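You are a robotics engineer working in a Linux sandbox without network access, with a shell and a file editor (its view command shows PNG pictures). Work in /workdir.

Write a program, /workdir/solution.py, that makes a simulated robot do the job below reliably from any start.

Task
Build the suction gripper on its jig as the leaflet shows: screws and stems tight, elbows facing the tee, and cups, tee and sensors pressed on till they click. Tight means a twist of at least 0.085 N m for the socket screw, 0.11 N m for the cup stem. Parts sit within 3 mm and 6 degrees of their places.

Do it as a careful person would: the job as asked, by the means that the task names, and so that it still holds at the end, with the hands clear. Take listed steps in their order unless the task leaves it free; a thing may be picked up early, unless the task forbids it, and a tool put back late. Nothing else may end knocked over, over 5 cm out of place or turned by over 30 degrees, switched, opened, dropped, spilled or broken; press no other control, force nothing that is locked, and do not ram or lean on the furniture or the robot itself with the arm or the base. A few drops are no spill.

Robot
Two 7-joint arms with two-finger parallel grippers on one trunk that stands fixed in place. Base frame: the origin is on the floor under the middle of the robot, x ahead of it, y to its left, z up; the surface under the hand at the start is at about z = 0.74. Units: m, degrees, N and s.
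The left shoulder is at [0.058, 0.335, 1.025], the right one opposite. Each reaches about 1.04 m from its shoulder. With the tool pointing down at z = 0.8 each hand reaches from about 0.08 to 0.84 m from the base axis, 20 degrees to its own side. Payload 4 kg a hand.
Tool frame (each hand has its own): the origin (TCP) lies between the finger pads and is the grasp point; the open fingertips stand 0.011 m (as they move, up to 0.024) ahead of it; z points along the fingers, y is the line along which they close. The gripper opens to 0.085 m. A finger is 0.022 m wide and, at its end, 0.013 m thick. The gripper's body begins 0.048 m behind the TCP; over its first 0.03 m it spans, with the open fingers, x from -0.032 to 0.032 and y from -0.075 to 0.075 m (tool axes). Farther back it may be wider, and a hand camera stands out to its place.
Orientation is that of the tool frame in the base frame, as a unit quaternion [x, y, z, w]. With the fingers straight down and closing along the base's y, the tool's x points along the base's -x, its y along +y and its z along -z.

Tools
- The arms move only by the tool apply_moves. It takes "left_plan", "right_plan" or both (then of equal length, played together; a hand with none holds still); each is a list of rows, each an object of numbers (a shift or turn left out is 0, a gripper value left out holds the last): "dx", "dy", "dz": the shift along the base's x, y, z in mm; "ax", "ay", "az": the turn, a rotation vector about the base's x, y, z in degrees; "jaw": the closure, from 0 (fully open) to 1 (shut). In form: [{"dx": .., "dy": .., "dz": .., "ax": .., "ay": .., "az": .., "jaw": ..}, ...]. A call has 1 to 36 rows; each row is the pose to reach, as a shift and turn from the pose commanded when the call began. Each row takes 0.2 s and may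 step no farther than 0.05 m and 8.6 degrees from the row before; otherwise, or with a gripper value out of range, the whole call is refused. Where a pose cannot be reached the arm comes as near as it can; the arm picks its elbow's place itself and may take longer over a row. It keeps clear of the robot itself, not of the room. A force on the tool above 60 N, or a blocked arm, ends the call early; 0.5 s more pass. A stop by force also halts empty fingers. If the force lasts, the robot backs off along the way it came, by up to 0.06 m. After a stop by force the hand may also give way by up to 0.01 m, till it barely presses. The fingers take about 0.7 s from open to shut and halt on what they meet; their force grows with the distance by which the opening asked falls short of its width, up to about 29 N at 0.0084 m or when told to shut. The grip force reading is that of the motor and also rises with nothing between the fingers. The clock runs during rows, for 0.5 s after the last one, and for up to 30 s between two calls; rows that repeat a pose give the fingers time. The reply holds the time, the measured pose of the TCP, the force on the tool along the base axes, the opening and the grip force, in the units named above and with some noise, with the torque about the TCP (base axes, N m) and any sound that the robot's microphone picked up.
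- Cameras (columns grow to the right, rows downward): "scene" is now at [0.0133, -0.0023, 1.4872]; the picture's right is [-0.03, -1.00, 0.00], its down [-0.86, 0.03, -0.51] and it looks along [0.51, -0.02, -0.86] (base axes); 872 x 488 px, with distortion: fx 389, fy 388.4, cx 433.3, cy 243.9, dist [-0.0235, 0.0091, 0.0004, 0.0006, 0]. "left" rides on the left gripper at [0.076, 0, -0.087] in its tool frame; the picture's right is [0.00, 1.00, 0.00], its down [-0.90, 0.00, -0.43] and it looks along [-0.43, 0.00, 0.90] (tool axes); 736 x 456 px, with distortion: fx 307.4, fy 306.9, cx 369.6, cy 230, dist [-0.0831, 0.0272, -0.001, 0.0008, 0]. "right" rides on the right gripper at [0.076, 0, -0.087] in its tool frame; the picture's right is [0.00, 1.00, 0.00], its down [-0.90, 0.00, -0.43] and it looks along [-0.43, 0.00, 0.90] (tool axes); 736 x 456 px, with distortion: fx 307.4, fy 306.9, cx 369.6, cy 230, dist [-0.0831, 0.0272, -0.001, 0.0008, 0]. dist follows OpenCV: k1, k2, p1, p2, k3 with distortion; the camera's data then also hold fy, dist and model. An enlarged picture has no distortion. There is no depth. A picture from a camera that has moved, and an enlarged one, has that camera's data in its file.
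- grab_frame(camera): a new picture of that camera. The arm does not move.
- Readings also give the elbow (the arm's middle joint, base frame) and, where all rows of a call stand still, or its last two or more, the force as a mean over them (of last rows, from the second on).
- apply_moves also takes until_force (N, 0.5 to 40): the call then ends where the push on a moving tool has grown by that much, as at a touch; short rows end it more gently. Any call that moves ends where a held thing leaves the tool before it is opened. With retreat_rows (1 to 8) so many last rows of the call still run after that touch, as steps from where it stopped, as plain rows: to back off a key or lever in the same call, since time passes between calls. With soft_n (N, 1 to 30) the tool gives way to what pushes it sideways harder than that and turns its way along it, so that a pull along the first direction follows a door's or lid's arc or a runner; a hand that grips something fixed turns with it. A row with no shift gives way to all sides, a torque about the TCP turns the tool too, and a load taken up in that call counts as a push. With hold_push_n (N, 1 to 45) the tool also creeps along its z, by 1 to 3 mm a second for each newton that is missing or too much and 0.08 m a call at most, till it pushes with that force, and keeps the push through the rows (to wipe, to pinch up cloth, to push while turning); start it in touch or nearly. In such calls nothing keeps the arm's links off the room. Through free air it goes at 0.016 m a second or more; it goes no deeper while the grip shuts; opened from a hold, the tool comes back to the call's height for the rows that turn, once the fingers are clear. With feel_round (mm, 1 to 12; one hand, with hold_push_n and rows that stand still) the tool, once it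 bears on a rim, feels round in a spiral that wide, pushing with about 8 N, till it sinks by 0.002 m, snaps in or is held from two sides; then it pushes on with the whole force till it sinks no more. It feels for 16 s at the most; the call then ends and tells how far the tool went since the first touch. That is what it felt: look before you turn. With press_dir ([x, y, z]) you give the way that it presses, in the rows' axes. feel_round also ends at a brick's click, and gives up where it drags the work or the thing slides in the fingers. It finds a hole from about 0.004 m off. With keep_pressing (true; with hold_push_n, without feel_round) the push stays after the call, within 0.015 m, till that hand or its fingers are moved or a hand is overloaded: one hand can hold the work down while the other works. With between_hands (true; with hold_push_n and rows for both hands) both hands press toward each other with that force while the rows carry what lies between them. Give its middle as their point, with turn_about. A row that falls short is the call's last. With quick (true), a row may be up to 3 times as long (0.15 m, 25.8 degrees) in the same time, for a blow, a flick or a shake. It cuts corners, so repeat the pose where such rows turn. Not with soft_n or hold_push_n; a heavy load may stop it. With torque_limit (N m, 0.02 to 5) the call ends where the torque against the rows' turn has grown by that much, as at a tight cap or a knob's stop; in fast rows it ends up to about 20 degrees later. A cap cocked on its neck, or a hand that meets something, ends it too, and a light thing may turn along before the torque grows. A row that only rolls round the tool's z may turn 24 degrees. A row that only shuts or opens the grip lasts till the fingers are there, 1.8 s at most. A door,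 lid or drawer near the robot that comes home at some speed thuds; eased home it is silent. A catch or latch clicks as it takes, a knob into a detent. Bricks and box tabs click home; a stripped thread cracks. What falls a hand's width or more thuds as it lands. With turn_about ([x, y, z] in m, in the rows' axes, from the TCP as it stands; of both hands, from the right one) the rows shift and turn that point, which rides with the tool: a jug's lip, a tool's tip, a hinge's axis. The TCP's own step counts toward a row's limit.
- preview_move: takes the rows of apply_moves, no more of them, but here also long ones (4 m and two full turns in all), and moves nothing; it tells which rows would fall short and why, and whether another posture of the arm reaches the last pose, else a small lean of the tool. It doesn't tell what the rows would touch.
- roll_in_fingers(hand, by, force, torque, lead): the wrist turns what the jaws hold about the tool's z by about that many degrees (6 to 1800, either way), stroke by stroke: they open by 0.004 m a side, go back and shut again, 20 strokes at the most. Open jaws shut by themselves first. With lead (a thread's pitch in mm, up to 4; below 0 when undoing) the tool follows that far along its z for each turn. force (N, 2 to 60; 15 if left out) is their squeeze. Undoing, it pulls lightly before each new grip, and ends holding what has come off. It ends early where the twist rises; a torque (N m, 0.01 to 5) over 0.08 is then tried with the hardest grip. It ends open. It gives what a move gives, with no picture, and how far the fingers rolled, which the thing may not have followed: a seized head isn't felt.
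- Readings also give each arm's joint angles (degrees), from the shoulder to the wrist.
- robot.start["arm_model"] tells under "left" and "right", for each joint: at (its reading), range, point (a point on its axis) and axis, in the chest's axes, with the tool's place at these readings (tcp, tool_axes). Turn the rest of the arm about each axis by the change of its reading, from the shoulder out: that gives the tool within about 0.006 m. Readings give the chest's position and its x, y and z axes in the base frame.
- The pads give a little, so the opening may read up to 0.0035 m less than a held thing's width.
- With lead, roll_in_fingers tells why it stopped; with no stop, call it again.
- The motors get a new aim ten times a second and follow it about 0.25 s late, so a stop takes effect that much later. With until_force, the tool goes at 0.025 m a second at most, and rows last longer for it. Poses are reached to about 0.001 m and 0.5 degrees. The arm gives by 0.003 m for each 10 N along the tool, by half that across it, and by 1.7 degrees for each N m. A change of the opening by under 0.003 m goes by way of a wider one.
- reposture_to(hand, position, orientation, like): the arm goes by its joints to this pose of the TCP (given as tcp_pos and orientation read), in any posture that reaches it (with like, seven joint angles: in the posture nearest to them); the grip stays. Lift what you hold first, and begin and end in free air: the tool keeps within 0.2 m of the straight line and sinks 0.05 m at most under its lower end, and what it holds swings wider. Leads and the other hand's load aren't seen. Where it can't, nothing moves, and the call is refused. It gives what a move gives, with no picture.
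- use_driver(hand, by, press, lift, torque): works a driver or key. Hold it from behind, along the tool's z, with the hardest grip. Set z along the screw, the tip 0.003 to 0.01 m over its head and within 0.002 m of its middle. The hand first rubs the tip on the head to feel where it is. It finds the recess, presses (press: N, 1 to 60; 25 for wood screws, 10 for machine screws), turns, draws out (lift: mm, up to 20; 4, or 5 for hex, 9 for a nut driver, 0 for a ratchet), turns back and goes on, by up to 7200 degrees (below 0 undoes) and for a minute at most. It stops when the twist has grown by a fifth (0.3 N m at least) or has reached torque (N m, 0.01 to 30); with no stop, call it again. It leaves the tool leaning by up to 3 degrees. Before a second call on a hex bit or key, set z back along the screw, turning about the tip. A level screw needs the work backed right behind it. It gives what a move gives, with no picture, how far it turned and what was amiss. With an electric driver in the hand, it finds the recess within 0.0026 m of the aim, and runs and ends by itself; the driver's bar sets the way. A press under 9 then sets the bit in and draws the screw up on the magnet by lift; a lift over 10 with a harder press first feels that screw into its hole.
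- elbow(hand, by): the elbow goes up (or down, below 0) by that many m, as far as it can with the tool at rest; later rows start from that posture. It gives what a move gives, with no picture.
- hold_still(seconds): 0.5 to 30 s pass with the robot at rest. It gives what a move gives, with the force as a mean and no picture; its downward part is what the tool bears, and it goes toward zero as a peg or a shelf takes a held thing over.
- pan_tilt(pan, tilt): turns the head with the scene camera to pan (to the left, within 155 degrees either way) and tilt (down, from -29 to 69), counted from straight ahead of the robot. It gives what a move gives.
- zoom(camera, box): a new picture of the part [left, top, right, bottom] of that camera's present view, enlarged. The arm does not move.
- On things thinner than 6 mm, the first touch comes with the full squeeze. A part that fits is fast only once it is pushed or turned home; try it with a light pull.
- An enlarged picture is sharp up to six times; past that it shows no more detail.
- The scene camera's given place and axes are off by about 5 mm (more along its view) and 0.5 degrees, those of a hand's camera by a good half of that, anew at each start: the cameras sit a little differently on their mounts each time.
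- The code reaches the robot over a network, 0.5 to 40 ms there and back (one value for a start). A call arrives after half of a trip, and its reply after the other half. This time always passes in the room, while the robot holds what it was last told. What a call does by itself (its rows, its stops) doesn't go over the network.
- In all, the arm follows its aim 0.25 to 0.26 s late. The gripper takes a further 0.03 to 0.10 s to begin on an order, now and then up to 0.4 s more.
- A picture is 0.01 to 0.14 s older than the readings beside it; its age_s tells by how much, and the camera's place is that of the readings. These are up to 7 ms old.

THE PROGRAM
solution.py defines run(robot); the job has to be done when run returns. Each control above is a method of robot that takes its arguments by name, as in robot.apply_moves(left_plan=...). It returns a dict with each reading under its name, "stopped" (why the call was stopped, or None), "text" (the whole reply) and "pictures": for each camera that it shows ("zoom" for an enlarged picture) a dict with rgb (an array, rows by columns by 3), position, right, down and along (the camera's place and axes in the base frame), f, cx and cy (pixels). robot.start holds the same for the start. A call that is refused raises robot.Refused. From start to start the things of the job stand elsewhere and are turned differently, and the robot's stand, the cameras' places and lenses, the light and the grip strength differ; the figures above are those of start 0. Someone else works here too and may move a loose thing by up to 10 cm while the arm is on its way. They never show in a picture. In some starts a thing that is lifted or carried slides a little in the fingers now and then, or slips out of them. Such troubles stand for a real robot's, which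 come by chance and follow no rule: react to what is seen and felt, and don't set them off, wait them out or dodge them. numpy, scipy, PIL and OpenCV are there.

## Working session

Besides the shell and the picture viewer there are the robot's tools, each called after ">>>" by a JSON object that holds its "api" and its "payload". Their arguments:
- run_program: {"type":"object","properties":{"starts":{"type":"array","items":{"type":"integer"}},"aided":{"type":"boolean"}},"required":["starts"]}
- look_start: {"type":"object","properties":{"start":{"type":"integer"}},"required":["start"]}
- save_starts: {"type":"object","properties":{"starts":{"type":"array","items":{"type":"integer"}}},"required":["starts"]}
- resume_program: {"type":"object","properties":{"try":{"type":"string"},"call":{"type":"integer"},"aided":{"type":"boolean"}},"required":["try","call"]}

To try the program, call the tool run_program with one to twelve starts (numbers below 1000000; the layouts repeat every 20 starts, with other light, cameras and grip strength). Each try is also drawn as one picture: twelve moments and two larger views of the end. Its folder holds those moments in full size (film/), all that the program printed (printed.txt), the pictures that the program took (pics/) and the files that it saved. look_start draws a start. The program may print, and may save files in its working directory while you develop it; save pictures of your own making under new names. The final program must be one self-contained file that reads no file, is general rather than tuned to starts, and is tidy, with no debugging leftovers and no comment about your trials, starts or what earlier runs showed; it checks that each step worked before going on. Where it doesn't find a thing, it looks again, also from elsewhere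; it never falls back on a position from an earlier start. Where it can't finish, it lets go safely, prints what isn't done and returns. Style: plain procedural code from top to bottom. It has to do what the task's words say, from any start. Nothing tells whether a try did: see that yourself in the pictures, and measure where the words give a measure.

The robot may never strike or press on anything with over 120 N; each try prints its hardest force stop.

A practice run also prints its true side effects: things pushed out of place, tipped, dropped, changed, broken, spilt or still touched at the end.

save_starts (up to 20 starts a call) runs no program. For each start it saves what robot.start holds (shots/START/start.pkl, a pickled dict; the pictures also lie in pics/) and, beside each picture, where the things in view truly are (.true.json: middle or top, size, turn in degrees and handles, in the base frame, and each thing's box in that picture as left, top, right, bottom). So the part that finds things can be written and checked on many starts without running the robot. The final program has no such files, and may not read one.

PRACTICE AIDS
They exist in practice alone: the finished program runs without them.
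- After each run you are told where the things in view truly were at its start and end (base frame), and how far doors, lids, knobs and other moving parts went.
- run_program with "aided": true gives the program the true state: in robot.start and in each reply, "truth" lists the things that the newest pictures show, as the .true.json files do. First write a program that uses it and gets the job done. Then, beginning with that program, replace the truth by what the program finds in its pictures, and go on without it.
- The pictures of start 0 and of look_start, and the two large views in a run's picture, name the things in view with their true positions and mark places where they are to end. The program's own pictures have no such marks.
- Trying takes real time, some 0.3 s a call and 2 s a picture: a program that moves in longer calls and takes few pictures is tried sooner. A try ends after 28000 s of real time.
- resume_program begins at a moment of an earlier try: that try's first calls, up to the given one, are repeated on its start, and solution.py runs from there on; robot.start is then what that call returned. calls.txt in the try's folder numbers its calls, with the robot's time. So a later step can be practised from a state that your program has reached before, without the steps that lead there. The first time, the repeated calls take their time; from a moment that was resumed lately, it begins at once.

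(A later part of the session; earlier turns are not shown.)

```bash
cd /workdir && python3 dev/ev.py 022
```

```text
022_start4 1317s bl:54 do1:32 do2:21 ba:28[2tries] sc1:232[pickF,search,210°] sc2:172[209°] st1:93[-9°] st2:91[-7°] el1:35 el2:27 sp1:24 sp2:23 cu1:22 cu2:22 te:291[clickF7,7tries,insF,sd,ho] se1:29 se2:37 ask ba=0.07 ask el=6.55 ask el=-6.30 ask el=0.88 ask el=-0.11 | The gripper is built.
022_start5 1383s bl:42 do1:21 do2:26[2tries] ba:30 sc1:130[LEFT,204°] sc2:612[LEFT,insF,search,pickF,search,pickF,search,pickF,search,LEFT,pickF,search,pickF,search,ho,hoF,search,pickF,search,ho,2tries,LEFT,203°] st1:102[-6°] st2:91[-5°] el1:26 el2:37 sp1:32 sp2:37 cu1:22 cu2:22 te:43 se1:27 se2:43 ask ba=0.16 ask el=0.84 ask el=0.77 | The gripper is built.
022_start6 1119s bl:51 do1:33 do2:21 ba:29[2tries] sc1:119[LEFT,209°] sc2:331[LEFT,insF,search,sd,ho,2tries,203°] st1:89[-5°] st2:86[-11°] el1:28 el2:42[2tries] sp1:35 sp2:38 cu1:23 cu2:24 te:44 se1:29 se2:35 ask ba=-0.80 ask ba=-0.57 ask el=0.92 ask el=-1.14 | The gripper is built.
022_start7 1281s bl:52 do1:32 do2:20 ba:1155[LEFT,insF,search,gripNone,search,pickF,search,gripNone,search,gripNone,search,gripNone,search,gripNone,search,gripNone,search,gripNone,search,gripNone,search,gripNone,search,gripNone,search,gripNone,search,gripNone,search,gripNone,search,gripNone] | Not done: bar is not built in; screw 1 is not built in; screw 2 is not built in; stem 1 is not built in; stem 2 is not built in; elbow 1 is not built in; elbow 2 is not built in; spacer 1 is not built
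022_start8 1420s bl:53 do1:46[feel,3tries] do2:21 ba:22 sc1:125[208°] sc2:124[LEFT,212°] st1:89[-1°] st2:80[-7°] el1:26 el2:207[search] sp1:33 sp2:139[search] cu1:219[clickF2,feel,clickF5,7tries,insF,sd] cu2:24 te:47 se1:30 se2:40[2tries] ask ba=-0.71 ask el=5.39 ask el=-0.50 ask el=-0.20 | The gripper is built.
022_start9 1342s bl:131[LEFT,insF,search] do1:36 do2:21 ba:24 sc1:158[LEFT,202°] sc2:439[LEFT,insF,search,pickF,search,pickF,search,lookF,pickF,search,sd,ho,209°] st1:97[-7°] st2:89[-6°] el1:36 el2:38 sp1:70[sd] sp2:165[LEFT,thud,insF,unseen,search,pickF15] | Not done: spacer 2 is not built in; cup 1 is not built in; cup 2 is not built in; tee is not built in; sensor 1 is not built in; sensor 2 is not built in
022_start10 1900s bl:51 do1:35 do2:20 ba:1773[LEFT,insF,search,exF7,search,exF8] | Not done: bar is not built in; screw 1 is not built in; screw 2 is not built in; stem 1 is not built in; stem 2 is not built in; elbow 1 is not built in; elbow 2 is not built in; spacer 1 is not built
022_start11 998s bl:59 do1:36 do2:21 ba:34[3tries] sc1:140[210°] sc2:116[LEFT,210°] st1:90[-6°] st2:83[-8°] el1:39 el2:107[lookF,pickF,search] sp1:24 sp2:23 cu1:23 cu2:22 te:44 se1:31 se2:44 ask ba=-0.81 ask ba=-0.27 ask el=-0.19 ask el=0.55 | The gripper is built.
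022_start12 983s bl:63[2tries] do1:24 do2:51[feel,3tries] ba:23 sc1:114[LEFT,205°] sc2:121[2tries,208°] st1:84[-3°] st2:90[2tries,-3°] el1:40 el2:26 sp1:24 sp2:62[insF,search,LEFT] cu1:22 cu2:34[2tries] te:44 se1:28 se2:35 ask ba=-1.10 ask ba=-0.85 ask ba=-0.82 ask ba=-0.66 ask el=0.44 ask el=0.06 | The gripper is built.
022_start13 1281s bl:53 do1:33 do2:27[2tries] ba:21 sc1:139[328°] sc2:118[LEFT,208°] st1:91[-8°] st2:83[-8°] el1:87[lookF,pickF,search] el2:33 sp1:23 sp2:22 cu1:33 cu2:285[pickF,clickF,feel,clickF2,feel,clickF2,7tries,insF,sd,feel,clickF,feel,5tries] te:42 se1:29 se2:33 ask ba=-0.85 ask ba=0.48 ask el=0.88 ask el=3.15 ask el=-0.67 | The gripper is built.
022_start14 944s bl:55 do1:36 do2:21 ba:24 sc1:119[209°] sc2:185[206°] st1:89[-11°] st2:89[-5°] el1:37 el2:27 sp1:24 sp2:26 cu1:22 cu2:25 te:43 se1:29 se2:33 ask ba=1.42 ask ba=-0.31 ask el=1.19 ask el=-0.63 | The gripper is built.
022_start15 887s bl:52 do1:36 do2:22 ba:23 sc1:126[222°] sc2:140[207°] st1:90[-6°] st2:85[-7°] el1:36 el2:28 sp1:28 sp2:25 cu1:21 cu2:24 te:43 se1:28 se2:41 ask ba=-0.11 ask el=0.23 ask el=0.29 | The gripper is built.
```

```bash
cd /workdir && cat src/a_geometry.py src/b_parts.py
```

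```text
"""Builds the suction gripper on its jig, in the order of the leaflet.

Lengths are in mm, angles in degrees, and a pose is a 4 x 4 matrix in the base frame.
A part's own frame has its origin in the middle of its foot and z up, as it sits when built in.
"""
import collections
import functools
import itertools

import cv2
import numpy as np
from scipy import ndimage
from scipy.spatial.transform import Rotation

inv = np.linalg.inv
norm = np.linalg.norm


# ---------------------------------------------------------------- poses

def pose(x=0.0, y=0.0, z=0.0, yaw=0.0, pitch=0.0, roll=0.0):
    result = np.eye(4)
    result[:3, :3] = Rotation.from_euler("ZYX", [yaw, pitch, roll], degrees=True).as_matrix()
    result[:3, 3] = x, y, z
    return result


def nudged(start, shift=(0, 0, 0), turn=(0, 0, 0)):
    """The pose shifted, and turned about its own origin, both along the outer axes."""
    result = start.copy()
    result[:3, :3] = Rotation.from_rotvec(np.radians(turn)).as_matrix() @ start[:3, :3]
    result[:3, 3] += shift
    return result


def at_height(start, z):
    return nudged(start, (0, 0, z - start[2, 3]))


def turn_between(start, end):
    return np.degrees(Rotation.from_matrix(end[:3, :3] @ start[:3, :3].T).as_rotvec())


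def carried(frame, points):
    return np.asarray(points, float) @ frame[:3, :3].T + frame[:3, 3]


def unit(vectors):
    return vectors / np.maximum(norm(vectors, axis=-1, keepdims=True), 1e-9)


def heading(vector):
    return np.degrees(np.arctan2(vector[1], vector[0]))


def angle_between(a, b):
    return np.degrees(np.arccos(np.clip(unit(np.asarray(a, float)) @ unit(np.asarray(b, float)), -1, 1)))


def lean(frame):
    return angle_between(frame[:3, 2], (0, 0, 1))


def wrapped(angle, period=360.0):
    return (angle + period / 2) % period - period / 2


# ---------------------------------------------------------------- shapes
# A shape is a set of convex bodies: "planes" bound them, "skin" holds points on them
# (place, normal, colour) and "edges" holds points on their edges (place, direction,
# the normals of the two faces, and whether the edge shows only as an outline).

SIDES = 20
PLAIN, DARK, RED, GREEN, BLUE, BRASS, ORANGE = range(7)
NOTHING = dict(planes=np.zeros((0, SIDES + 2, 4)), edges=np.zeros((0, 13)), skin=np.zeros((0, 7)),
               corners=np.zeros((0, 3)))


def spaced(a, b, step):
    count = max(int(norm(np.subtract(b, a)) / step + 0.5), 1)
    return a + np.outer((np.arange(count) + 0.5) / count, np.subtract(b, a))


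def around(count, radius, z):
    angles = np.arange(count) * 2 * np.pi / count
    return np.c_[radius * np.cos(angles), radius * np.sin(angles), np.full(count, z)]


def rows_of(*columns):
    count = max(len(column) for column in columns if np.ndim(column) == 2)
    return np.hstack([np.broadcast_to(column, (count, np.shape(column)[-1])) for column in columns])


def bounds(lower, upper):
    sides = unit(np.cross(np.roll(lower, -1, 0) - lower, upper - lower))
    planes = np.vstack([np.c_[sides, (sides * lower).sum(1)], [0, 0, -1, -lower[0, 2]], [0, 0, 1, upper[0, 2]]])
    return np.pad(planes, ((0, SIDES - len(lower)), (0, 0)), mode="edge")


def prism(lower, upper, colour=PLAIN, step=None):
    """The body between two level polygons."""
    planes = bounds(lower, upper)
    step = step or np.clip(np.ptp(np.vstack([lower, upper]), axis=0).max() / 50, 0.8, 4.0)
    edges, skin = [], []
    for i in range(len(lower)):
        j = (i + 1) % len(lower)
        for a, b, other in ((lower[i], lower[j], (0, 0, -1)), (upper[i], upper[j], (0, 0, 1)),
                            (lower[j], upper[j], planes[j, :3])):
            edges.append(rows_of(spaced(a, b, step), unit(b - a), planes[i, :3], other, [0]))
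        for a, b in zip(spaced(lower[i], lower[j], 4 * step), spaced(upper[i], upper[j], 4 * step)):
            skin.append(rows_of(spaced(a, b, 4 * step), planes[i, :3], [colour]))
            for rim, level, facing in ((a, lower, -1), (b, upper, 1)):
                skin.append(rows_of([0.7 * rim + 0.3 * level.mean(0)], (0, 0, facing), [colour]))
    return dict(planes=planes[None], edges=np.vstack(edges), skin=np.vstack(skin), corners=np.vstack([lower, upper]))


def box(x0, x1, y0, y1, z0, z1, colour=PLAIN, step=None):
    corners = np.array([[x0, y0], [x1, y0], [x1, y1], [x0, y1]], float)
    return prism(rows_of(corners, [z0]), rows_of(corners, [z1]), colour, step)


def turned(*profile, step=0.8):
    """A round body from its profile, foot first: (radius, height), with a colour wherever a new one begins."""
    points = np.array([point[:2] for point in profile], float)
    normals = np.vstack([(0, -1), unit(np.diff(points, axis=0))[:, ::-1] * (1, -1), (0, 1)])
    planes, edges, skin, corners, colour = [], [], [], [], PLAIN
    for i, (radius, z) in enumerate(points):
        count = int(2 * np.pi * radius / step)
        soft = normals[i] @ normals[i + 1] > 0.5 and not (i and len(profile[i]) > 2)
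        colour = profile[i][2] if len(profile[i]) > 2 else colour
        edges.append(rows_of(around(count, radius, z), np.cross((0, 0, 1), around(count, 1, 0)),
                             around(count, *normals[i]), around(count, *normals[i + 1]), [soft]))
        corners.append(around(8, radius, z))
        if i in (0, len(points) - 1):
            skin.append(rows_of(around(12, 0.8 * radius, z), (0, 0, 1 if i else -1), [colour]))
        if i + 1 < len(points) and points[i + 1, 1] > z:
            planes.append(bounds(around(SIDES, radius, z), around(SIDES, *points[i + 1])))
            faces = around(96, *normals[i + 1])[1::2]
            slope = unit(points[i + 1] - points[i])
            for point in spaced(points[i], points[i + 1], step):
                edges.append(rows_of(around(48, *point), around(48, *slope), faces, np.roll(faces, 1, 0), [1]))
            for point in spaced(points[i], points[i + 1], 4 * step):
                skin.append(rows_of(around(12, *point), around(12, *normals[i + 1]), [colour]))
    return dict(planes=np.array(planes), edges=np.vstack(edges), skin=np.vstack(skin), corners=np.vstack(corners))


def circle(x, y, z, radius, facing=1, step=1.0):
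    """The rim of a hole, or a mark, on a face that looks up (1) or down (-1)."""
    count = int(2 * np.pi * radius / step)
    return dict(NOTHING, edges=rows_of(around(count, radius, z) + (x, y, 0), np.cross((0, 0, 1), around(count, 1, 0)),
                                       (0, 0, facing), (0, 0, facing), [0]))


def lines(facing, step, *ends):
    """Straight marks that show from the side that they face."""
    return dict(NOTHING, edges=np.vstack([rows_of(spaced(a, b, step), unit(np.subtract(b, a)), facing, facing, [0])
                                          for a, b in ends]))


def joined(*shapes):
    return {key: np.concatenate([shape[key] for shape in (NOTHING, *shapes)]) for key in NOTHING}


def placed(shape, frame):
    turn, shift = frame[:3, :3].T, frame[:3, 3]
    normals = shape["planes"][..., :3] @ turn
    edges, skin = shape["edges"], shape["skin"]
    return dict(planes=np.dstack([normals, shape["planes"][..., 3] + normals @ shift]),
                edges=np.c_[edges[:, :3] @ turn + shift, (edges[:, 3:12].reshape(-1, 3) @ turn).reshape(-1, 9),
                            edges[:, 12]],
                skin=np.c_[skin[:, :3] @ turn + shift, skin[:, 3:6] @ turn, skin[:, 6]],
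                corners=shape["corners"] @ turn + shift)


def in_sight(points, eye, planes):
    """Tells for each point whether no body stands between it and the eye."""
    if not len(planes) or not len(points):
        return np.ones(len(points), bool)
    flat = planes.reshape(-1, 4).astype(np.float32)
    at_point = points.astype(np.float32) @ flat[:, :3].T - flat[:, 3] + 0.2
    at_eye = flat[:, :3] @ eye.astype(np.float32) - flat[:, 3]
    fall = at_point - at_eye
    crossing = at_point / np.where(fall == 0, np.float32(1e-6), fall)
    shape = (len(points), *planes.shape[:2])
    enters = np.where(fall > 0, crossing, np.float32(0)).reshape(shape).max(2)
    leaves = np.where(fall <= 0, crossing, np.float32(1)).reshape(shape).min(2)
    return ~(np.maximum(enters, 0) < np.minimum(leaves, 1)).any(1)


def outline(shape, frame, eye, screen=NOTHING, most=500):
    """The shape's edges that the eye can see when it stands at this pose, in the shape's frame."""
    edges = shape["edges"]
    own_eye = carried(inv(frame), eye)
    ray = own_eye - edges[:, :3]
    first, second = (ray * edges[:, 6:9]).sum(1) > 0, (ray * edges[:, 9:12]).sum(1) > 0
    edges = thinned(edges[np.where(edges[:, 12] > 0, first ^ second, first | second)], most)
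    edges = edges[in_sight(edges[:, :3], own_eye, shape["planes"])]
    return edges[in_sight(carried(frame, edges[:, :3]), eye, screen["planes"]), :6]


def thinned(rows, most):
    return rows if len(rows) <= most else rows[np.linspace(0, len(rows) - 1, most).astype(int)]


def gaps(points, planes):
    """How far each point is from the bodies at least; below 0 where it is inside one."""
    result = np.full(len(points), np.inf)
    points = np.asarray(points, np.float32).T
    for body in planes.astype(np.float32):
        result = np.minimum(result, (body[:, :3] @ points - body[:, 3:]).max(0))
    return result


def middle(shape):
    return (shape["edges"][:, :3].min(0) + shape["edges"][:, :3].max(0)) / 2


def grid(radius, step):
    """Level shifts that fill a disc."""
    ticks = np.arange(-int(radius / step), int(radius / step) + 1) * step
    shifts = np.array(np.meshgrid(ticks, ticks, [0.0])).reshape(3, -1).T
    return shifts[norm(shifts, axis=1) <= radius]



# ---------------------------------------------------------------- the parts and the bench

def both(make):
    return joined(make(-1), make(1))


def sideways(shape, z, yaw=0):
    return placed(shape, pose(z=z, yaw=yaw, pitch=90))


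SHAPES = dict(
    block=joined(box(-26, 26, -22, 22, 0, 40), circle(0, 0, 0, 10.3, -1),
                 both(lambda s: joined(circle(18 * s, 0, 40, 3.3), circle(0, 14 * s, 40, 4.4)))),
    dowel=joined(turned((2.9, 0), (3.9, 1.4), (3.9, 22.6), (2.9, 24)),
                 circle(0, 0, 0, 2.9, -1, 0.5), circle(0, 0, 24, 2.9, 1, 0.5)),
    bar=joined(box(-100, 100, -21.8, 21.8, 0, 8, RED, 0.8),
               *(circle(s * x, s * y, 8, r, 1, 1.5) for s in (-1, 1) for x, y, r in
                 ((18, 0, 3.5), (0, 14, 4.4), (55, 0, 4.28), (55, 0, 7.8), (87, 0, 4.28))), circle(0, 0, 8, 4.28, 1, 1.5)),
    screw=joined(turned((2.4, 0, DARK), (2.9, 0.8), (2.9, 14), (4.8, 14), (4.8, 19.7), (4.5, 20)),
                 circle(0, 0, 20, 3.1, 1, 0.8)),
    stem=joined(turned((2.8, 0), (4, 1.2), (4, 8)), prism(around(6, 9.75, 8), around(6, 9.75, 20)),
                turned((4.44, 20), (4.44, 48.5), (3.3, 50)), circle(0, 0, 50, 2.9, 1, 0.6)),
    elbow=joined(turned((8.4, 0, DARK), (8.85, 0.5), (8.85, 12.6), (8.5, 13)), circle(0, 0, 13, 4.9), circle(0, 0, 0, 4.9, -1),
                 sideways(turned((5.8, 6, DARK), (5.8, 19.5), (5.95, 19.7, BLUE), (5.95, 22.5)), 6.5)),
    spacer=joined(turned((7.6, 0, BRASS), (7.92, 0.5), (7.92, 9.5), (7.6, 10)), circle(0, 0, 10, 7.6), circle(0, 0, 0, 7.6, -1),
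                  circle(0, 0, 10, 5.1), circle(0, 0, 0, 5.1, -1)),
    cup=turned((8, 0, GREEN), (8, 7.6), (7, 8), (9.4, 10.6), (7, 13.5), (10.75, 17.8)),
    tee=joined(turned((2.5, 0), (3.8, 1.2), (3.8, 8), (7, 8, DARK), (7, 35.3), (6.4, 36)), both(lambda s: sideways(
        turned((5.8, 4, DARK), (5.8, 11.9), (5.9, 12, BLUE), (5.9, 14), (3, 14, PLAIN), (3, 30.7)), 25.8, 90 + 90 * s))),
    sensor=turned((2.9, 0), (3.9, 1.2), (3.9, 7.4), (5.95, 7.4), (5.95, 40.8, ORANGE), (5.95, 52.4), (5.4, 53)),
    jig=joined(box(-94.8, 94.8, -59.8, 59.8, 0, 15), turned((16, 15), (16, 41.6)), box(-8.5, 8.5, -5.8, 5.8, 42, 61.5)),
    tray=box(-105, 105, -80, 80, 0, 15),
    key=joined(turned((9, 0), (9, 34), (4, 34), (4, 86), step=2), box(-12, 12, -40, 40, 85, 105)),
    rest=joined(box(-85, 85, -30, 30, 0, 4), both(lambda s: box(72 * s - 5, 72 * s + 5, -27, 27, 4, 16))),
    leaflet=placed(joined(box(0, 4, -210, 210, 0, 300), box(-0.6, 0, -177, -63, 31, 56, RED),
                          box(-0.3, 0, -174, -66, 9, 78, DARK)), pose(z=4, pitch=30)),
    neighbour=joined(box(-140, 60, -700, -440, 0, 14), box(60, 260, -700, -460, 0, 75)))

# grip: height of the fingertips over the foot; closings: the step between the directions to grip it from;
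# period: the turn that leaves it the same; entry, seat: height of its foot over the table where it first meets
# its counterpart, and when home; inside: the depth at which it has found its way in;
# fallen: how it may come to lie, as (tilt, turn about its own axis).
Part = collections.namedtuple("Part", "grip closings period entry seat inside fallen")
PARTS = dict(
    block=Part(22, 90, 180, 62, 42, 18, ((90, 0), (90, 90), (180, 0))),
    dowel=Part(14.5, 15, 15, 82, 70, 9, ((90, 0),)),
    bar=Part(1.3, 180, 180, 94, 82, 10, ((8, 0), (18, 0), (30, 0), (20, 90))),
    screw=Part(14.5, 15, 15, 90, 76, 5, ((82, 0), (180, 0))),
    stem=Part(28, 15, 15, 90, 82.5, 1.8, ((90, 30), (98, 30))),
    elbow=Part(1.5, 90, 360, 133, 102.5, 4, ((90, 90),)),
    spacer=Part(1.5, 15, 15, 133, 115.5, 4, ((90, 0),)),
    cup=Part(3, 15, 15, 133, 125.5, 1.8, ((80, 0), (180, 0))),
    tee=Part(21, 180, 180, 90, 82, 1.8, ((90, 90),)),
    sensor=Part(34, 15, 15, 90, 82, 1.8, ((90, 0), (180, 0))))
ROUND = ("dowel", "screw", "spacer", "cup", "sensor")
PINS = ("dowel", "screw", "stem", "tee", "sensor")
CLICKING = ("cup", "tee", "sensor")
FASTENED = ("screw", "stem", *CLICKING)

# length: how far it screws in; strokes: the long turns that run it down; tight: the twist in N m that the job asks for.
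Thread = collections.namedtuple("Thread", "length strokes tight")
THREADS = dict(screw=Thread(5.5, 6, 0.085), stem=Thread(3.7, 3, 0.11))

# The leaflet's steps: each part with its seat (x, y, turn) on the assembly.
STEPS = {"block": (0, 0, 0), "dowel 1": (0, -14, 0), "dowel 2": (0, 14, 0), "bar": (0, 0, 0),
         "screw 1": (-18, 0, 0), "screw 2": (18, 0, 0), "stem 1": (-55, 0, 0), "stem 2": (55, 0, 0),
         "elbow 1": (-55, 0, 0), "elbow 2": (55, 0, 180), "spacer 1": (-55, 0, 0), "spacer 2": (55, 0, 0),
         "cup 1": (-55, 0, 0), "cup 2": (55, 0, 0), "tee": (0, 0, 0), "sensor 1": (-87, 0, 0), "sensor 2": (87, 0, 0)}
TRAY_SLOTS = {"dowel 1": (-82.5, -54, 5), "dowel 2": (-27.5, -54, 5), "screw 1": (-82.5, 0, 5), "screw 2": (-82.5, 54, 5),
              "stem 1": (-27.5, 0, 7), "stem 2": (-27.5, 54, 7), "sensor 1": (27.5, 0, 7), "sensor 2": (27.5, 54, 7),
              "tee": (82, -40, 7, 90), "key": (88, 56, 14)}
TABLE = 740.0

STATE = {}
THINGS = {}
BODIES = {}
BUILT = []
FLAWS = []


def kind_of(name):
    return name.split()[0]


def put(name, frame):
    """Notes where a thing is."""
    body = placed(SHAPES[kind_of(name)], frame)
    centre = carried(frame, middle(SHAPES[kind_of(name)]))
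    THINGS[name] = frame
    BODIES[name] = dict(body, centre=centre, radius=norm(body["corners"] - centre, axis=1).max())


def forget(name):
    THINGS.pop(name, None)
    BODIES.pop(name, None)


def seat_of(name, height=0.0):
    """The part's pose when it is built in, or that far over it."""
    x, y, yaw = STEPS[name]
    return STATE["assembly"] @ pose(x, y, PARTS[kind_of(name)].seat + height, yaw)


def note_assembly(frame):
    """Notes where the spigot is and how the parts on it are turned."""
    STATE["assembly"] = pose(*frame[:2, 3], TABLE, heading(frame[:3, 0]))
    put("jig", pose(*frame[:2, 3], TABLE, heading(THINGS["jig"][:3, 0])))
    for name in BUILT:
        put(name, seat_of(name))


def others(point, radius, without=()):
    """The bodies of the things near a point, to hide what lies behind them."""
    return dict(NOTHING, planes=np.concatenate([NOTHING["planes"]] + [
        body["planes"] for name, body in BODIES.items()
        if name not in without and norm(body["centre"] - point) < radius + body["radius"]]))


def distance(shape, frame, body):
    points = carried(frame, thinned(shape["edges"], 700)[:, :3])
    return min(gaps(points, body["planes"]).min(),
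               gaps(carried(inv(frame), thinned(body["edges"], 500)[:, :3]), shape["planes"]).min())


def clearance(shape, frame, without=(), enough=12.0):
    """How near the shape at this pose comes to the table or to a thing on it, up to enough."""
    bodies = [body for name, body in BODIES.items() if name not in without]
    rough = gaps(carried(inv(frame), [body["centre"] for body in bodies]), shape["planes"])
    least = min(carried(frame, shape["corners"])[:, 2].min() - TABLE, enough)
    for body, apart in zip(bodies, rough):
        if apart - body["radius"] < least:
            least = min(least, distance(shape, frame, body))
    return least


def resting(kind, point, yaw=0, tilt=0, spin=0):
    """The part's pose when it lies like that with its middle over a point of a level surface."""
    frame = pose(yaw=yaw, pitch=tilt) @ pose(yaw=spin)
    centre = carried(frame, middle(SHAPES[kind]))
    return nudged(frame, np.subtract(point, (*centre[:2], carried(frame, SHAPES[kind]["corners"])[:, 2].min())))


def ways_to_rest(kind, step, fallen=True):
    """All poses that the part can have on a level surface, with its middle over the origin."""
    upright = 1 if kind in ROUND else 60 if kind == "stem" else PARTS[kind].period
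    ways = [(0, 0), *PARTS[kind].fallen] if fallen else [(0, 0)]
    return [resting(kind, (0, 0, 0), yaw, tilt, spin) for tilt, spin in ways
            for yaw in np.arange(0, 360 if tilt % 180 else upright, step)]


def free_places(kind, points, fallen):
    """The places over and under these points where such a part may stand, or may have come to rest after a fall."""
    points = points * (1, 1, 0) + (0, 0, TABLE)
    planes = others(points.mean(0), np.ptp(points, axis=0).max() + 100)["planes"]
    places = [points + (0, 0, 16)] if kind == "bar" else []
    if fallen or kind != "bar":
        places.append(points[gaps(points + (0, 0, 5), planes) > 0.5])
    for name, height in (("jig", 15), ("tray", 15), ("block", 40), ("bar", 8)):
        if fallen and name in THINGS:
            flat = points + (0, 0, THINGS[name][2, 3] + height - TABLE)
            places.append(flat[(gaps(flat - (0, 0, 2), BODIES[name]["planes"]) < 0) & (gaps(flat + (0, 0, 5), planes) > 0.5)])
    for name, slot in TRAY_SLOTS.items():
        place = carried(THINGS["tray"], [slot[:3]])
        if kind_of(name) == kind and name not in THINGS and norm((points - place)[:, :2], axis=1).min() < 5:
            places.append(place + grid(2, 1))
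    return np.vstack(places)
```

```bash
cd /workdir && cat src/c_vision.py src/d_arms.py
```

```text
# ---------------------------------------------------------------- finding shapes in pictures

HUES = {RED: (5, 20, 0.4), GREEN: (140, 40, 0.3), BLUE: (213, 25, 0.42), BRASS: (40, 35, 0.2), ORANGE: (26, 18, 0.45)}


def project(picture, points):
    local = carried(inv(picture["camera"]), points)
    return local[..., :2] / np.maximum(local[..., 2:], 1.0) * picture["f"] + picture["centre"]


def sampled(image, pixels, border=cv2.BORDER_CONSTANT):
    pixels = np.clip(pixels, -9999, 9999).astype(np.float32)
    return cv2.remap(image, pixels[..., 0], pixels[..., 1], cv2.INTER_LINEAR, borderMode=border)


def pixels_per_mm(picture, point):
    return picture["f"] / max(carried(inv(picture["camera"]), point)[2], 1.0)


def drawn(picture, edges, frame):
    """Where these edges fall in the picture, and their directions there."""
    pixels = project(picture, carried(frame, edges[:, :3]))
    return pixels, unit(project(picture, carried(frame, edges[:, :3] + 0.1 * edges[:, 3:6])) - pixels)


def within(picture, pixels, margin=4):
    return ((pixels > margin) & (pixels < np.array(picture["rgb"].shape[1::-1]) - margin)).all(-1)


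def tones(picture):
    if "tones" not in picture:
        picture["tones"] = cv2.GaussianBlur(np.sqrt(picture["rgb"].astype(np.float32) + 4), (0, 0), 1.0)
    return picture["tones"]


def edge_field(picture):
    """For each pixel, the doubled direction of the edge there, weak ones counting almost as strong ones."""
    if "field" not in picture:
        across, along = (cv2.Sobel(tones(picture), cv2.CV_32F, *order) / 8 for order in ((1, 0), (0, 1)))
        field = np.dstack([(across ** 2 - along ** 2).sum(2), 2 * (across * along).sum(2)])
        strength = np.sqrt(norm(field, axis=2, keepdims=True)) + 1e-6
        picture["field"] = field / (strength * (strength + 0.25))
    return picture["field"]


def colour_map(picture, colour):
    """How well each pixel fits that colour, from 0 to 1."""
    if colour not in picture:
        smooth = cv2.GaussianBlur(picture["rgb"].astype(np.float32) / 255, (0, 0), 0.8)
        hue, saturation, value = cv2.split(cv2.cvtColor(smooth, cv2.COLOR_RGB2HSV))
        if colour == DARK:
            match = np.clip((0.55 - value / np.percentile(value, 75)) / 0.15, 0, 1)
        else:
            wanted, width, least = HUES[colour]
            match = np.clip(2 - 2 * abs(wrapped(hue - wanted)) / width, 0, 1) * np.clip((saturation - least) / 0.15, 0, 1)
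        picture[colour] = match.astype(np.float32)
    return picture[colour]


def searched(picture, shape, guesses, shifts, step, screen=NOTHING):
    """Tries each guess at each shift. Gives for each shift how well its best guess fits the picture, and which it is."""
    eye, view = picture["camera"][:3, 3], inv(picture["camera"])
    centre = carried(guesses[0], middle(shape))
    blur = max(0.5 * step * pixels_per_mm(picture, centre + shifts.mean(0)), 0.7)
    field = cv2.GaussianBlur(edge_field(picture), (0, 0), blur) * np.float32(np.hypot(1, blur / 2))
    cells = np.unique(np.round((shifts - shifts.mean(0)) / (0.15 * norm(centre + shifts.mean(0) - eye))),
                      axis=0, return_inverse=True)[1].ravel()
    scores = np.zeros((len(shifts), len(guesses)))
    for cell in range(cells.max() + 1):
        mean = shifts[cells == cell].mean(0)
        moves = ((shifts[cells == cell] - mean) @ view[:3, :3].T).astype(np.float32)[:, None]

        def swept(points):
            local = carried(view @ frame, points).astype(np.float32) + moves
            return local[..., :2] * (np.float32(picture["f"]) / np.maximum(local[..., 2:], 1)) + picture["centre"]

        for i, guess in enumerate(guesses):
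            frame = nudged(guess, mean)
            edges = outline(shape, frame, eye, screen, 140)
            pixels, directions = drawn(picture, edges, frame)
            edges, directions = edges[within(picture, pixels, -20)], directions[within(picture, pixels, -20)]
            if len(edges) < 10:
                continue
            doubled = np.c_[directions[:, 1] ** 2 - directions[:, 0] ** 2, -2 * directions[:, 0] * directions[:, 1]]
            score = (sampled(field, swept(edges[:, :3])) * doubled).sum((1, 2)) / max(len(edges), 30)
            skin = coloured_skin(shape, frame, eye, screen)
            matches = [sampled(colour_map(picture, colour), swept(skin[skin[:, 6] == colour, :3])).mean(1)
                       for colour in np.unique(skin[:, 6])]
            fit = np.mean(matches, 0) if matches else float((shape["skin"][:, 6] == PLAIN).all())
            scores[cells == cell, i] = score * (0.25 + 0.75 * fit)
    return scores.max(1), scores.argmax(1)


def coloured_skin(shape, frame, eye, screen):
    own_eye = carried(inv(frame), eye)
    skin = shape["skin"][shape["skin"][:, 6] != PLAIN]
    skin = thinned(skin[(unit(own_eye - skin[:, :3]) * skin[:, 3:6]).sum(1) > 0.25], 60)
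    skin = skin[in_sight(skin[:, :3], own_eye, shape["planes"])]
    return skin[in_sight(carried(frame, skin[:, :3]), eye, screen["planes"])]


def best_match(picture, shape, guesses, shifts, step, screen=NOTHING):
    scores, choices = searched(picture, shape, guesses, shifts, step, screen)
    return nudged(guesses[choices[scores.argmax()]], shifts[scores.argmax()]), scores.max()


def edge_offsets(picture, pixels, directions, reach):
    """How far beside each pixel the picture has an edge of that direction, and whether it has one."""
    normals = directions[:, ::-1] * (1, -1)
    steps = np.arange(-reach - 2, reach + 2.01, 0.5)
    line = pixels[:, None] + steps[None, :, None] * normals[:, None]
    profile = sum(sampled(tones(picture), line + aside * directions[:, None], cv2.BORDER_REPLICATE)
                  for aside in (-3, -1.5, 0, 1.5, 3)) / 5
    slope = 2 * norm(ndimage.gaussian_filter1d(profile, 1.2, axis=1, order=1, mode="nearest"), axis=2)
    before, here, after = slope[:, 3:-5], slope[:, 4:-4], slope[:, 5:-3]
    merit = np.where((here >= before) & (here >= after) & (here > 0.07), here / (here + 0.3), 0)
    best = np.argmax(merit * np.exp(-(steps[4:-4] / reach) ** 2), axis=1)
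    rows = np.arange(len(pixels))
    before, here, after = before[rows, best], here[rows, best], after[rows, best]
    offsets = steps[4:-4][best] + 0.25 * (before - after) / np.minimum(before - 2 * here + after, -1e-6)
    return offsets, normals, merit[rows, best] * within(picture, pixels)


def fitted(pictures, shape, guess, slack, screen=NOTHING, reach=2.0, prior=None):
    """Moves the shape from the guess on to the edges in the pictures.

    slack holds how far it may be from the prior: three shifts and three turns along the outer axes.
    Gives the pose, and the share of the shape's visible edges that the pictures bear out.
    """
    prior = guess if prior is None else prior
    slack = np.maximum(np.array(slack, float), 1e-3)
    frame, share = guess, 0.0
    for stage in (1.0, 0.6, 0.35, 0.15, 0.0):
        rows, wants, merits, widths = [], [], [], []
        for picture in pictures:
            edges = outline(shape, frame, picture["camera"][:3, 3], screen, 900)
            pixels, directions = drawn(picture, edges, frame)
            shown = within(picture, pixels)
            if shown.sum() < 6:
                continue
            edges, pixels, directions = edges[shown], pixels[shown], directions[shown]
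            points = carried(frame, edges[:, :3])
            scale = pixels_per_mm(picture, points.mean(0))
            width = max(stage * reach * scale, 0.45 * scale, 2.0)
            offsets, normals, merit = edge_offsets(picture, pixels, directions, np.ceil(width))
            pull = np.stack([((project(picture, points + axis * 0.01) - pixels) * normals).sum(1) * 100
                             for axis in np.eye(3)], 1)
            rows.append(np.c_[pull, np.radians(np.cross(points - frame[:3, 3], pull))])
            wants.append(offsets)
            merits.append(merit)
            widths.append(np.full(len(merit), width))
        if not rows:
            return guess, 0.0
        rows, wants, merits, widths = (np.concatenate(item) for item in (rows, wants, merits, widths))
        astray = np.r_[frame[:3, 3] - prior[:3, 3], turn_between(prior, frame)]
        step = np.zeros(6)
        for _ in range(8):
            weights = merits / (1 + (3 * (wants - rows @ step) / widths) ** 2) ** 2 / widths ** 2
            weights *= min(1.0, 150 / len(weights))
            step = np.linalg.solve(rows.T * weights @ rows + np.diag(slack ** -2),
                                   rows.T * weights @ wants - astray / slack ** 2)
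        frame = nudged(frame, step[:3], step[3:])
        share = float(np.mean(np.minimum(merits * 2.5, 1) * (np.abs(wants - rows @ step) < widths - 0.9)))
    return frame, share


# ---------------------------------------------------------------- the arms

HANDS = ("left", "right")
SIDE = dict(left=1, right=-1)
OTHER = dict(left="right", right="left")
WIDE = 85.0
TRAVEL = 965.0
AIMS = {}


def act(control, **arguments):
    reply = getattr(STATE["robot"], control)(**arguments)
    if "left_tcp_pos" in reply:
        STATE["reading"] = reply
    for line in reply["text"].splitlines():
        if "heard" in line and ("snap" in line or "click" in line):
            STATE["clicked"] = True
    return reply


def reading(hand, name):
    return np.array(STATE["reading"][f"{hand}_{name}"], float)


def measured(hand):
    result = pose(*reading(hand, "tcp_pos") * 1000)
    result[:3, :3] = Rotation.from_quat(reading(hand, "orientation")).as_matrix()
    return result


def note_aim(hand, aim=None, doubt=None):
    """Keeps track of the pose last commanded, which lies nearer to the truth than a reading does.

    After a stop it is only known from the readings; doubt is its variance in square mm.
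    """
    now = measured(hand)
    if aim is None or norm(now[:3, 3] - aim[:3, 3]) > 5 or norm(turn_between(now, aim)) > 2:
        AIMS[hand] = now, 0.4
    else:
        doubt = AIMS[hand][1] if doubt is None else doubt
        gain = doubt / (doubt + 0.6)
        AIMS[hand] = nudged(aim, gain * (now[:3, 3] - aim[:3, 3])), doubt * (1 - gain)


def tool(hand):
    """The best estimate of the tool's pose."""
    aim, doubt = AIMS[hand]
    now = measured(hand)
    return nudged(now, (aim[:3, 3] - now[:3, 3]) * 0.4 / (doubt + 0.6))


def opening(hand):
    return float(reading(hand, "opening")) * 1000


def downward(x, y, z, yaw):
    return pose(x, y, z, yaw, 180)


def tool_yaw(frame):
    return heading(frame[:3, 1]) - 90


def tip(width):
    """How far the fingertips stand ahead of the tool's origin at this opening."""
    return np.sqrt(57.15 ** 2 - (width / 2 - 5.9) ** 2) - 32.77


def rectangle(x, inner, outer, z):
    return np.array([[-x, inner, z], [x, inner, z], [x, outer, z], [-x, outer, z]], float)


@functools.lru_cache
def gripper(width):
    """The hand as a shape in its tool frame."""
    inner, end = width / 2, tip(width)
    finger = joined(box(-11, 11, inner, inner + 14, end - 8, end),
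                    prism(rectangle(11, inner, inner + 36, end - 32), rectangle(11, inner, inner + 14, end - 8)),
                    prism(rectangle(20, inner, 79, -35), rectangle(20, inner, inner + 36, max(end - 31, -34))),
                    box(-20, 20, inner, 79, -48, -35))
    return joined(finger, placed(finger, pose(yaw=180)), box(-38, 38, -76, 76, -140, -48),
                  box(-55, -38, -40, 40, -140, -55), box(38, 100, -22, 22, -140, -82), box(-55, 55, -55, 55, -290, -140))


def fingers(width):
    """The two fingers alone, which is all of the hand that can hide things from its camera."""
    return dict(NOTHING, planes=gripper(round(width, 1))["planes"][:8])


def jaw(width):
    return float(np.clip((85.3 - width) / 85.7, 0, 1))


def posture(hand, goal, margin=8):
    """Joint angles that reach the pose with the elbow up and a little outward and a margin for the wrist, or None."""
    model = STATE["robot"].start["arm_model"][hand]
    joints = np.array(model["point"]) * 1000
    upper, fore = norm(joints[3] - joints[1]), norm(joints[5] - joints[3])
    shoulder = joints[1] + np.array(STATE["robot"].start["chest position"]) * 1000
    span = goal[:3, 3] - goal[:3, 2] * norm(np.array(model["tcp"]) * 1000 - joints[5]) - shoulder
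    if not abs(upper - fore) + 1 < norm(span) < upper + fore - 12:
        return None
    bend = 180 - np.degrees(np.arccos((upper ** 2 + fore ** 2 - span @ span) / (2 * upper * fore)))
    lift = np.degrees(np.arcsin(fore * np.sin(np.radians(bend)) / norm(span)))
    limits = np.array(model["range"]) + np.outer((4, 4, 4, 2, 4, 4, margin), (1, -1))
    for swivel in (20, 35, 5, 50, -10):
        arm = Rotation.from_euler("ZYZ", [heading(span), angle_between(span, (0, 0, 1)), -SIDE[hand] * swivel],
                                  degrees=True) * Rotation.from_euler("y", -lift, degrees=True)
        wrist = (arm * Rotation.from_euler("y", bend, degrees=True)).inv() * Rotation.from_matrix(goal[:3, :3])
        angles = np.r_[arm.as_euler("ZYZ", degrees=True), bend, wrist.as_euler("ZYZ", degrees=True) + (0, 0, 180)]
        angles = wrapped(angles * (-SIDE[hand], 1, SIDE[hand], 1, SIDE[hand], 1, SIDE[hand]))
        if (angles > limits[:, 0]).all() and (angles < limits[:, 1]).all():
            return angles
    return None


def row(shift=(0, 0, 0), turn=(0, 0, 0), width=None):
    result = dict(zip(("dx", "dy", "dz", "ax", "ay", "az"), map(float, (*shift, *turn))))
    return result if width is None else dict(result, jaw=jaw(width))


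def play(hand, rows, **options):
    reply = act("apply_moves", **{f"{hand}_plan": rows}, **options)
    last = [rows[-1][key] for key in ("dx", "dy", "dz", "ax", "ay", "az")]
    if reply["stopped"] or {"hold_push_n", "turn_about"} & set(options):
        note_aim(hand)
    elif any(last):
        note_aim(hand, nudged(AIMS[hand][0], last[:3], last[3:]))
    return reply


def route(start, goal, step=40.0, spin=0.0):
    """The poses on the straight way to the goal. A wide spin tells which way round to turn."""
    spin = spin + turn_between(nudged(start, turn=(0, 0, spin)), goal)[2] if abs(spin) > 90 else 0.0
    rest = turn_between(nudged(start, turn=(0, 0, spin)), goal)
    shift = goal[:3, 3] - start[:3, 3]
    count = int(max(norm(shift) / step, (abs(spin) + norm(rest)) / 8.2)) + 1
    return [nudged(nudged(start, turn=(0, 0, spin * part)), shift * part, rest * part)
            for part in np.arange(1, count + 1) / count]


def follow(hand, poses, width=None, **options):
    """Moves the tool through the poses, and gives the last reply."""
    poses = list(poses)
    while True:
        start, rows = AIMS[hand][0], []
        while poses and len(rows) < 36 and norm(turn_between(start, poses[0])) < 170:
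            frame = poses.pop(0)
            rows.append(row(frame[:3, 3] - start[:3, 3], turn_between(start, frame), width))
        reply = play(hand, rows, **options)
        if reply["stopped"] or not poses:
            return reply


def glide(hand, *stations, width=None, step=40.0, **options):
    """Moves the tool straight from station to station."""
    poses = []
    for start, goal in zip((AIMS[hand][0], *stations), stations):
        poses += route(start, goal, step) + [goal] * ("until_force" not in options)
    return follow(hand, poses, width, **options)


def arrived(hand, goal, shift=3.0, turn=2.0):
    return norm(tool(hand)[:3, 3] - goal[:3, 3]) < shift and norm(turn_between(tool(hand), goal)) < turn


def swing(hand, goal):
    """Goes through free air by the joints, which also brings the elbow back to its place."""
    angles = posture(hand, goal)
    try:
        act("reposture_to", hand=hand, position=(goal[:3, 3] / 1000).tolist(),
            orientation=Rotation.from_matrix(goal[:3, :3]).as_quat().tolist(),
            **({} if angles is None else dict(like=angles.tolist())))
        note_aim(hand, goal, 0.0)
    except STATE["robot"].Refused:
        glide(hand, goal)


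def aloft(hand, frame):
    """The pose at the height for travel, drawn in toward the robot as far as the arm's reach demands."""
    frame = at_height(frame, max(TRAVEL, frame[2, 3]))
    inward = unit(np.array([60, 335 * SIDE[hand], frame[2, 3]]) - frame[:3, 3])
    nearer = (nudged(frame, inward * step) for step in range(0, 91, 15))
    return next((near for near in nearer if posture(hand, near, 0) is not None), frame)


def rise(hand):
    if tool(hand)[2, 3] < TRAVEL - 10:
        glide(hand, aloft(hand, tool(hand)))


def park(hand):
    goal = downward(370, 450 * SIDE[hand], 980, 30 * SIDE[hand])
    if not arrived(hand, goal, 10, 10):
        rise(hand)
        swing(hand, goal)


def travel(hand, goal, width):
    """Brings the empty hand to a pose from above, with the other hand out of the way."""
    park(OTHER[hand])
    rise(hand)
    swing(hand, aloft(hand, goal))
    glide(hand, goal, width=width)
    return arrived(hand, goal)


def set_opening(hand, width):
    """Opens or shuts the fingers; 0 gives the hardest grip."""
    play(hand, [row(width=width if width else -1)])
    return opening(hand)


# ---------------------------------------------------------------- the cameras

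NOMINAL_MOUNT = pose(76, 0, -87, pitch=-25.52) @ pose(yaw=90)
MOUNTS = dict(left=NOMINAL_MOUNT, right=NOMINAL_MOUNT, scene=np.eye(4))
FINGER_MARKS = ((11, 1.52, -25, 11, 1.52, 4), (11, 6.55, -25, 11, 6.55, 4), (11, 1.5, -26.5, 11, 7, -26.5),
                (-11, 0, -20, -11, 0, 2), (-6, 0, 11, 6, 0, 11))


def camera_pose(data):
    result = np.eye(4)
    result[:3] = np.c_[data["right"], data["down"], data["along"], np.array(data["position"]) * 1000]
    return result


def photo(camera, point=None, span=None):
    """A picture without distortion; with a point, enlarged till it shows about span mm from top to bottom there."""
    lens = STATE["robot"].start["pictures"][camera]
    size = np.array(lens["rgb"].shape[1::-1], float)
    middle, half = size / 2, size / 2
    if point is not None:
        local = carried(inv(tool(camera) @ MOUNTS[camera] if camera in HANDS else camera_pose(lens)), point)
        aside = local[:2] / local[2]
        half = size / 2 * np.clip(span / local[2] * lens["f"] / size[1], 1 / 6, 1)
        middle = aside * (1 + lens.get("dist", [0])[0] * min(aside @ aside, 1)) * lens["f"] + (lens["cx"], lens["cy"])
        middle = np.clip(middle, half, size - half)
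    data = act("zoom", camera=camera, box=[*(middle - half).tolist(), *(middle + half).tolist()])["pictures"]["zoom"]
    picture = dict(rgb=np.asarray(data["rgb"]), f=data["f"], centre=np.array([data["cx"], data["cy"]]), source=camera)
    if camera not in HANDS:
        return dict(picture, camera=MOUNTS[camera] @ camera_pose(data))
    holder = camera_pose(data) @ inv(NOMINAL_MOUNT)
    holder = nudged(holder, (tool(camera)[:3, 3] - holder[:3, 3]) * 0.7, turn_between(holder, tool(camera)) / 2)
    return dict(picture, tool=holder, camera=holder @ MOUNTS[camera], opening=opening(camera))


def hiding(picture, point, without=(), radius=120):
    """What may stand in the way in this picture of the place."""
    near = others(point, radius, without)
    hand = picture["source"]
    return joined(near, placed(fingers(picture["opening"]), picture["tool"])) if hand in HANDS else near


def calibrate(hand):
    """Finds where the hand's camera really sits, from the edges of the open fingers in its pictures."""
    inner = opening(hand) / 2
    marks = both(lambda s: lines((1, 0, -1), 1.0, *(((x0, s * (inner + y0), z0), (x1, s * (inner + y1), z1))
                 for x0, y0, z0, x1, y1, z1 in FINGER_MARKS)))
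    lens = pose(*NOMINAL_MOUNT[:3, 3])
    marks = placed(marks, inv(lens))
    pictures = [dict(photo(hand, carried(tool(hand), (4, side * (inner + 3), -8)), 42), camera=NOMINAL_MOUNT)
                for side in (-1, 1)]
    shifts = np.vstack([grid(11, 0.8) + (0, 0, z) for z in np.arange(-14, 14.1, 0.8)])
    scores = sum(searched(picture, marks, [lens], shifts, 0.8)[0] for picture in pictures)
    seen, share = fitted(pictures, marks, nudged(lens, shifts[scores.argmax()]), (4, 4, 4, 0.3, 0.3, 0.3),
                         reach=1.0, prior=lens)
    MOUNTS[hand] = lens @ inv(seen) @ NOMINAL_MOUNT
    return share
```

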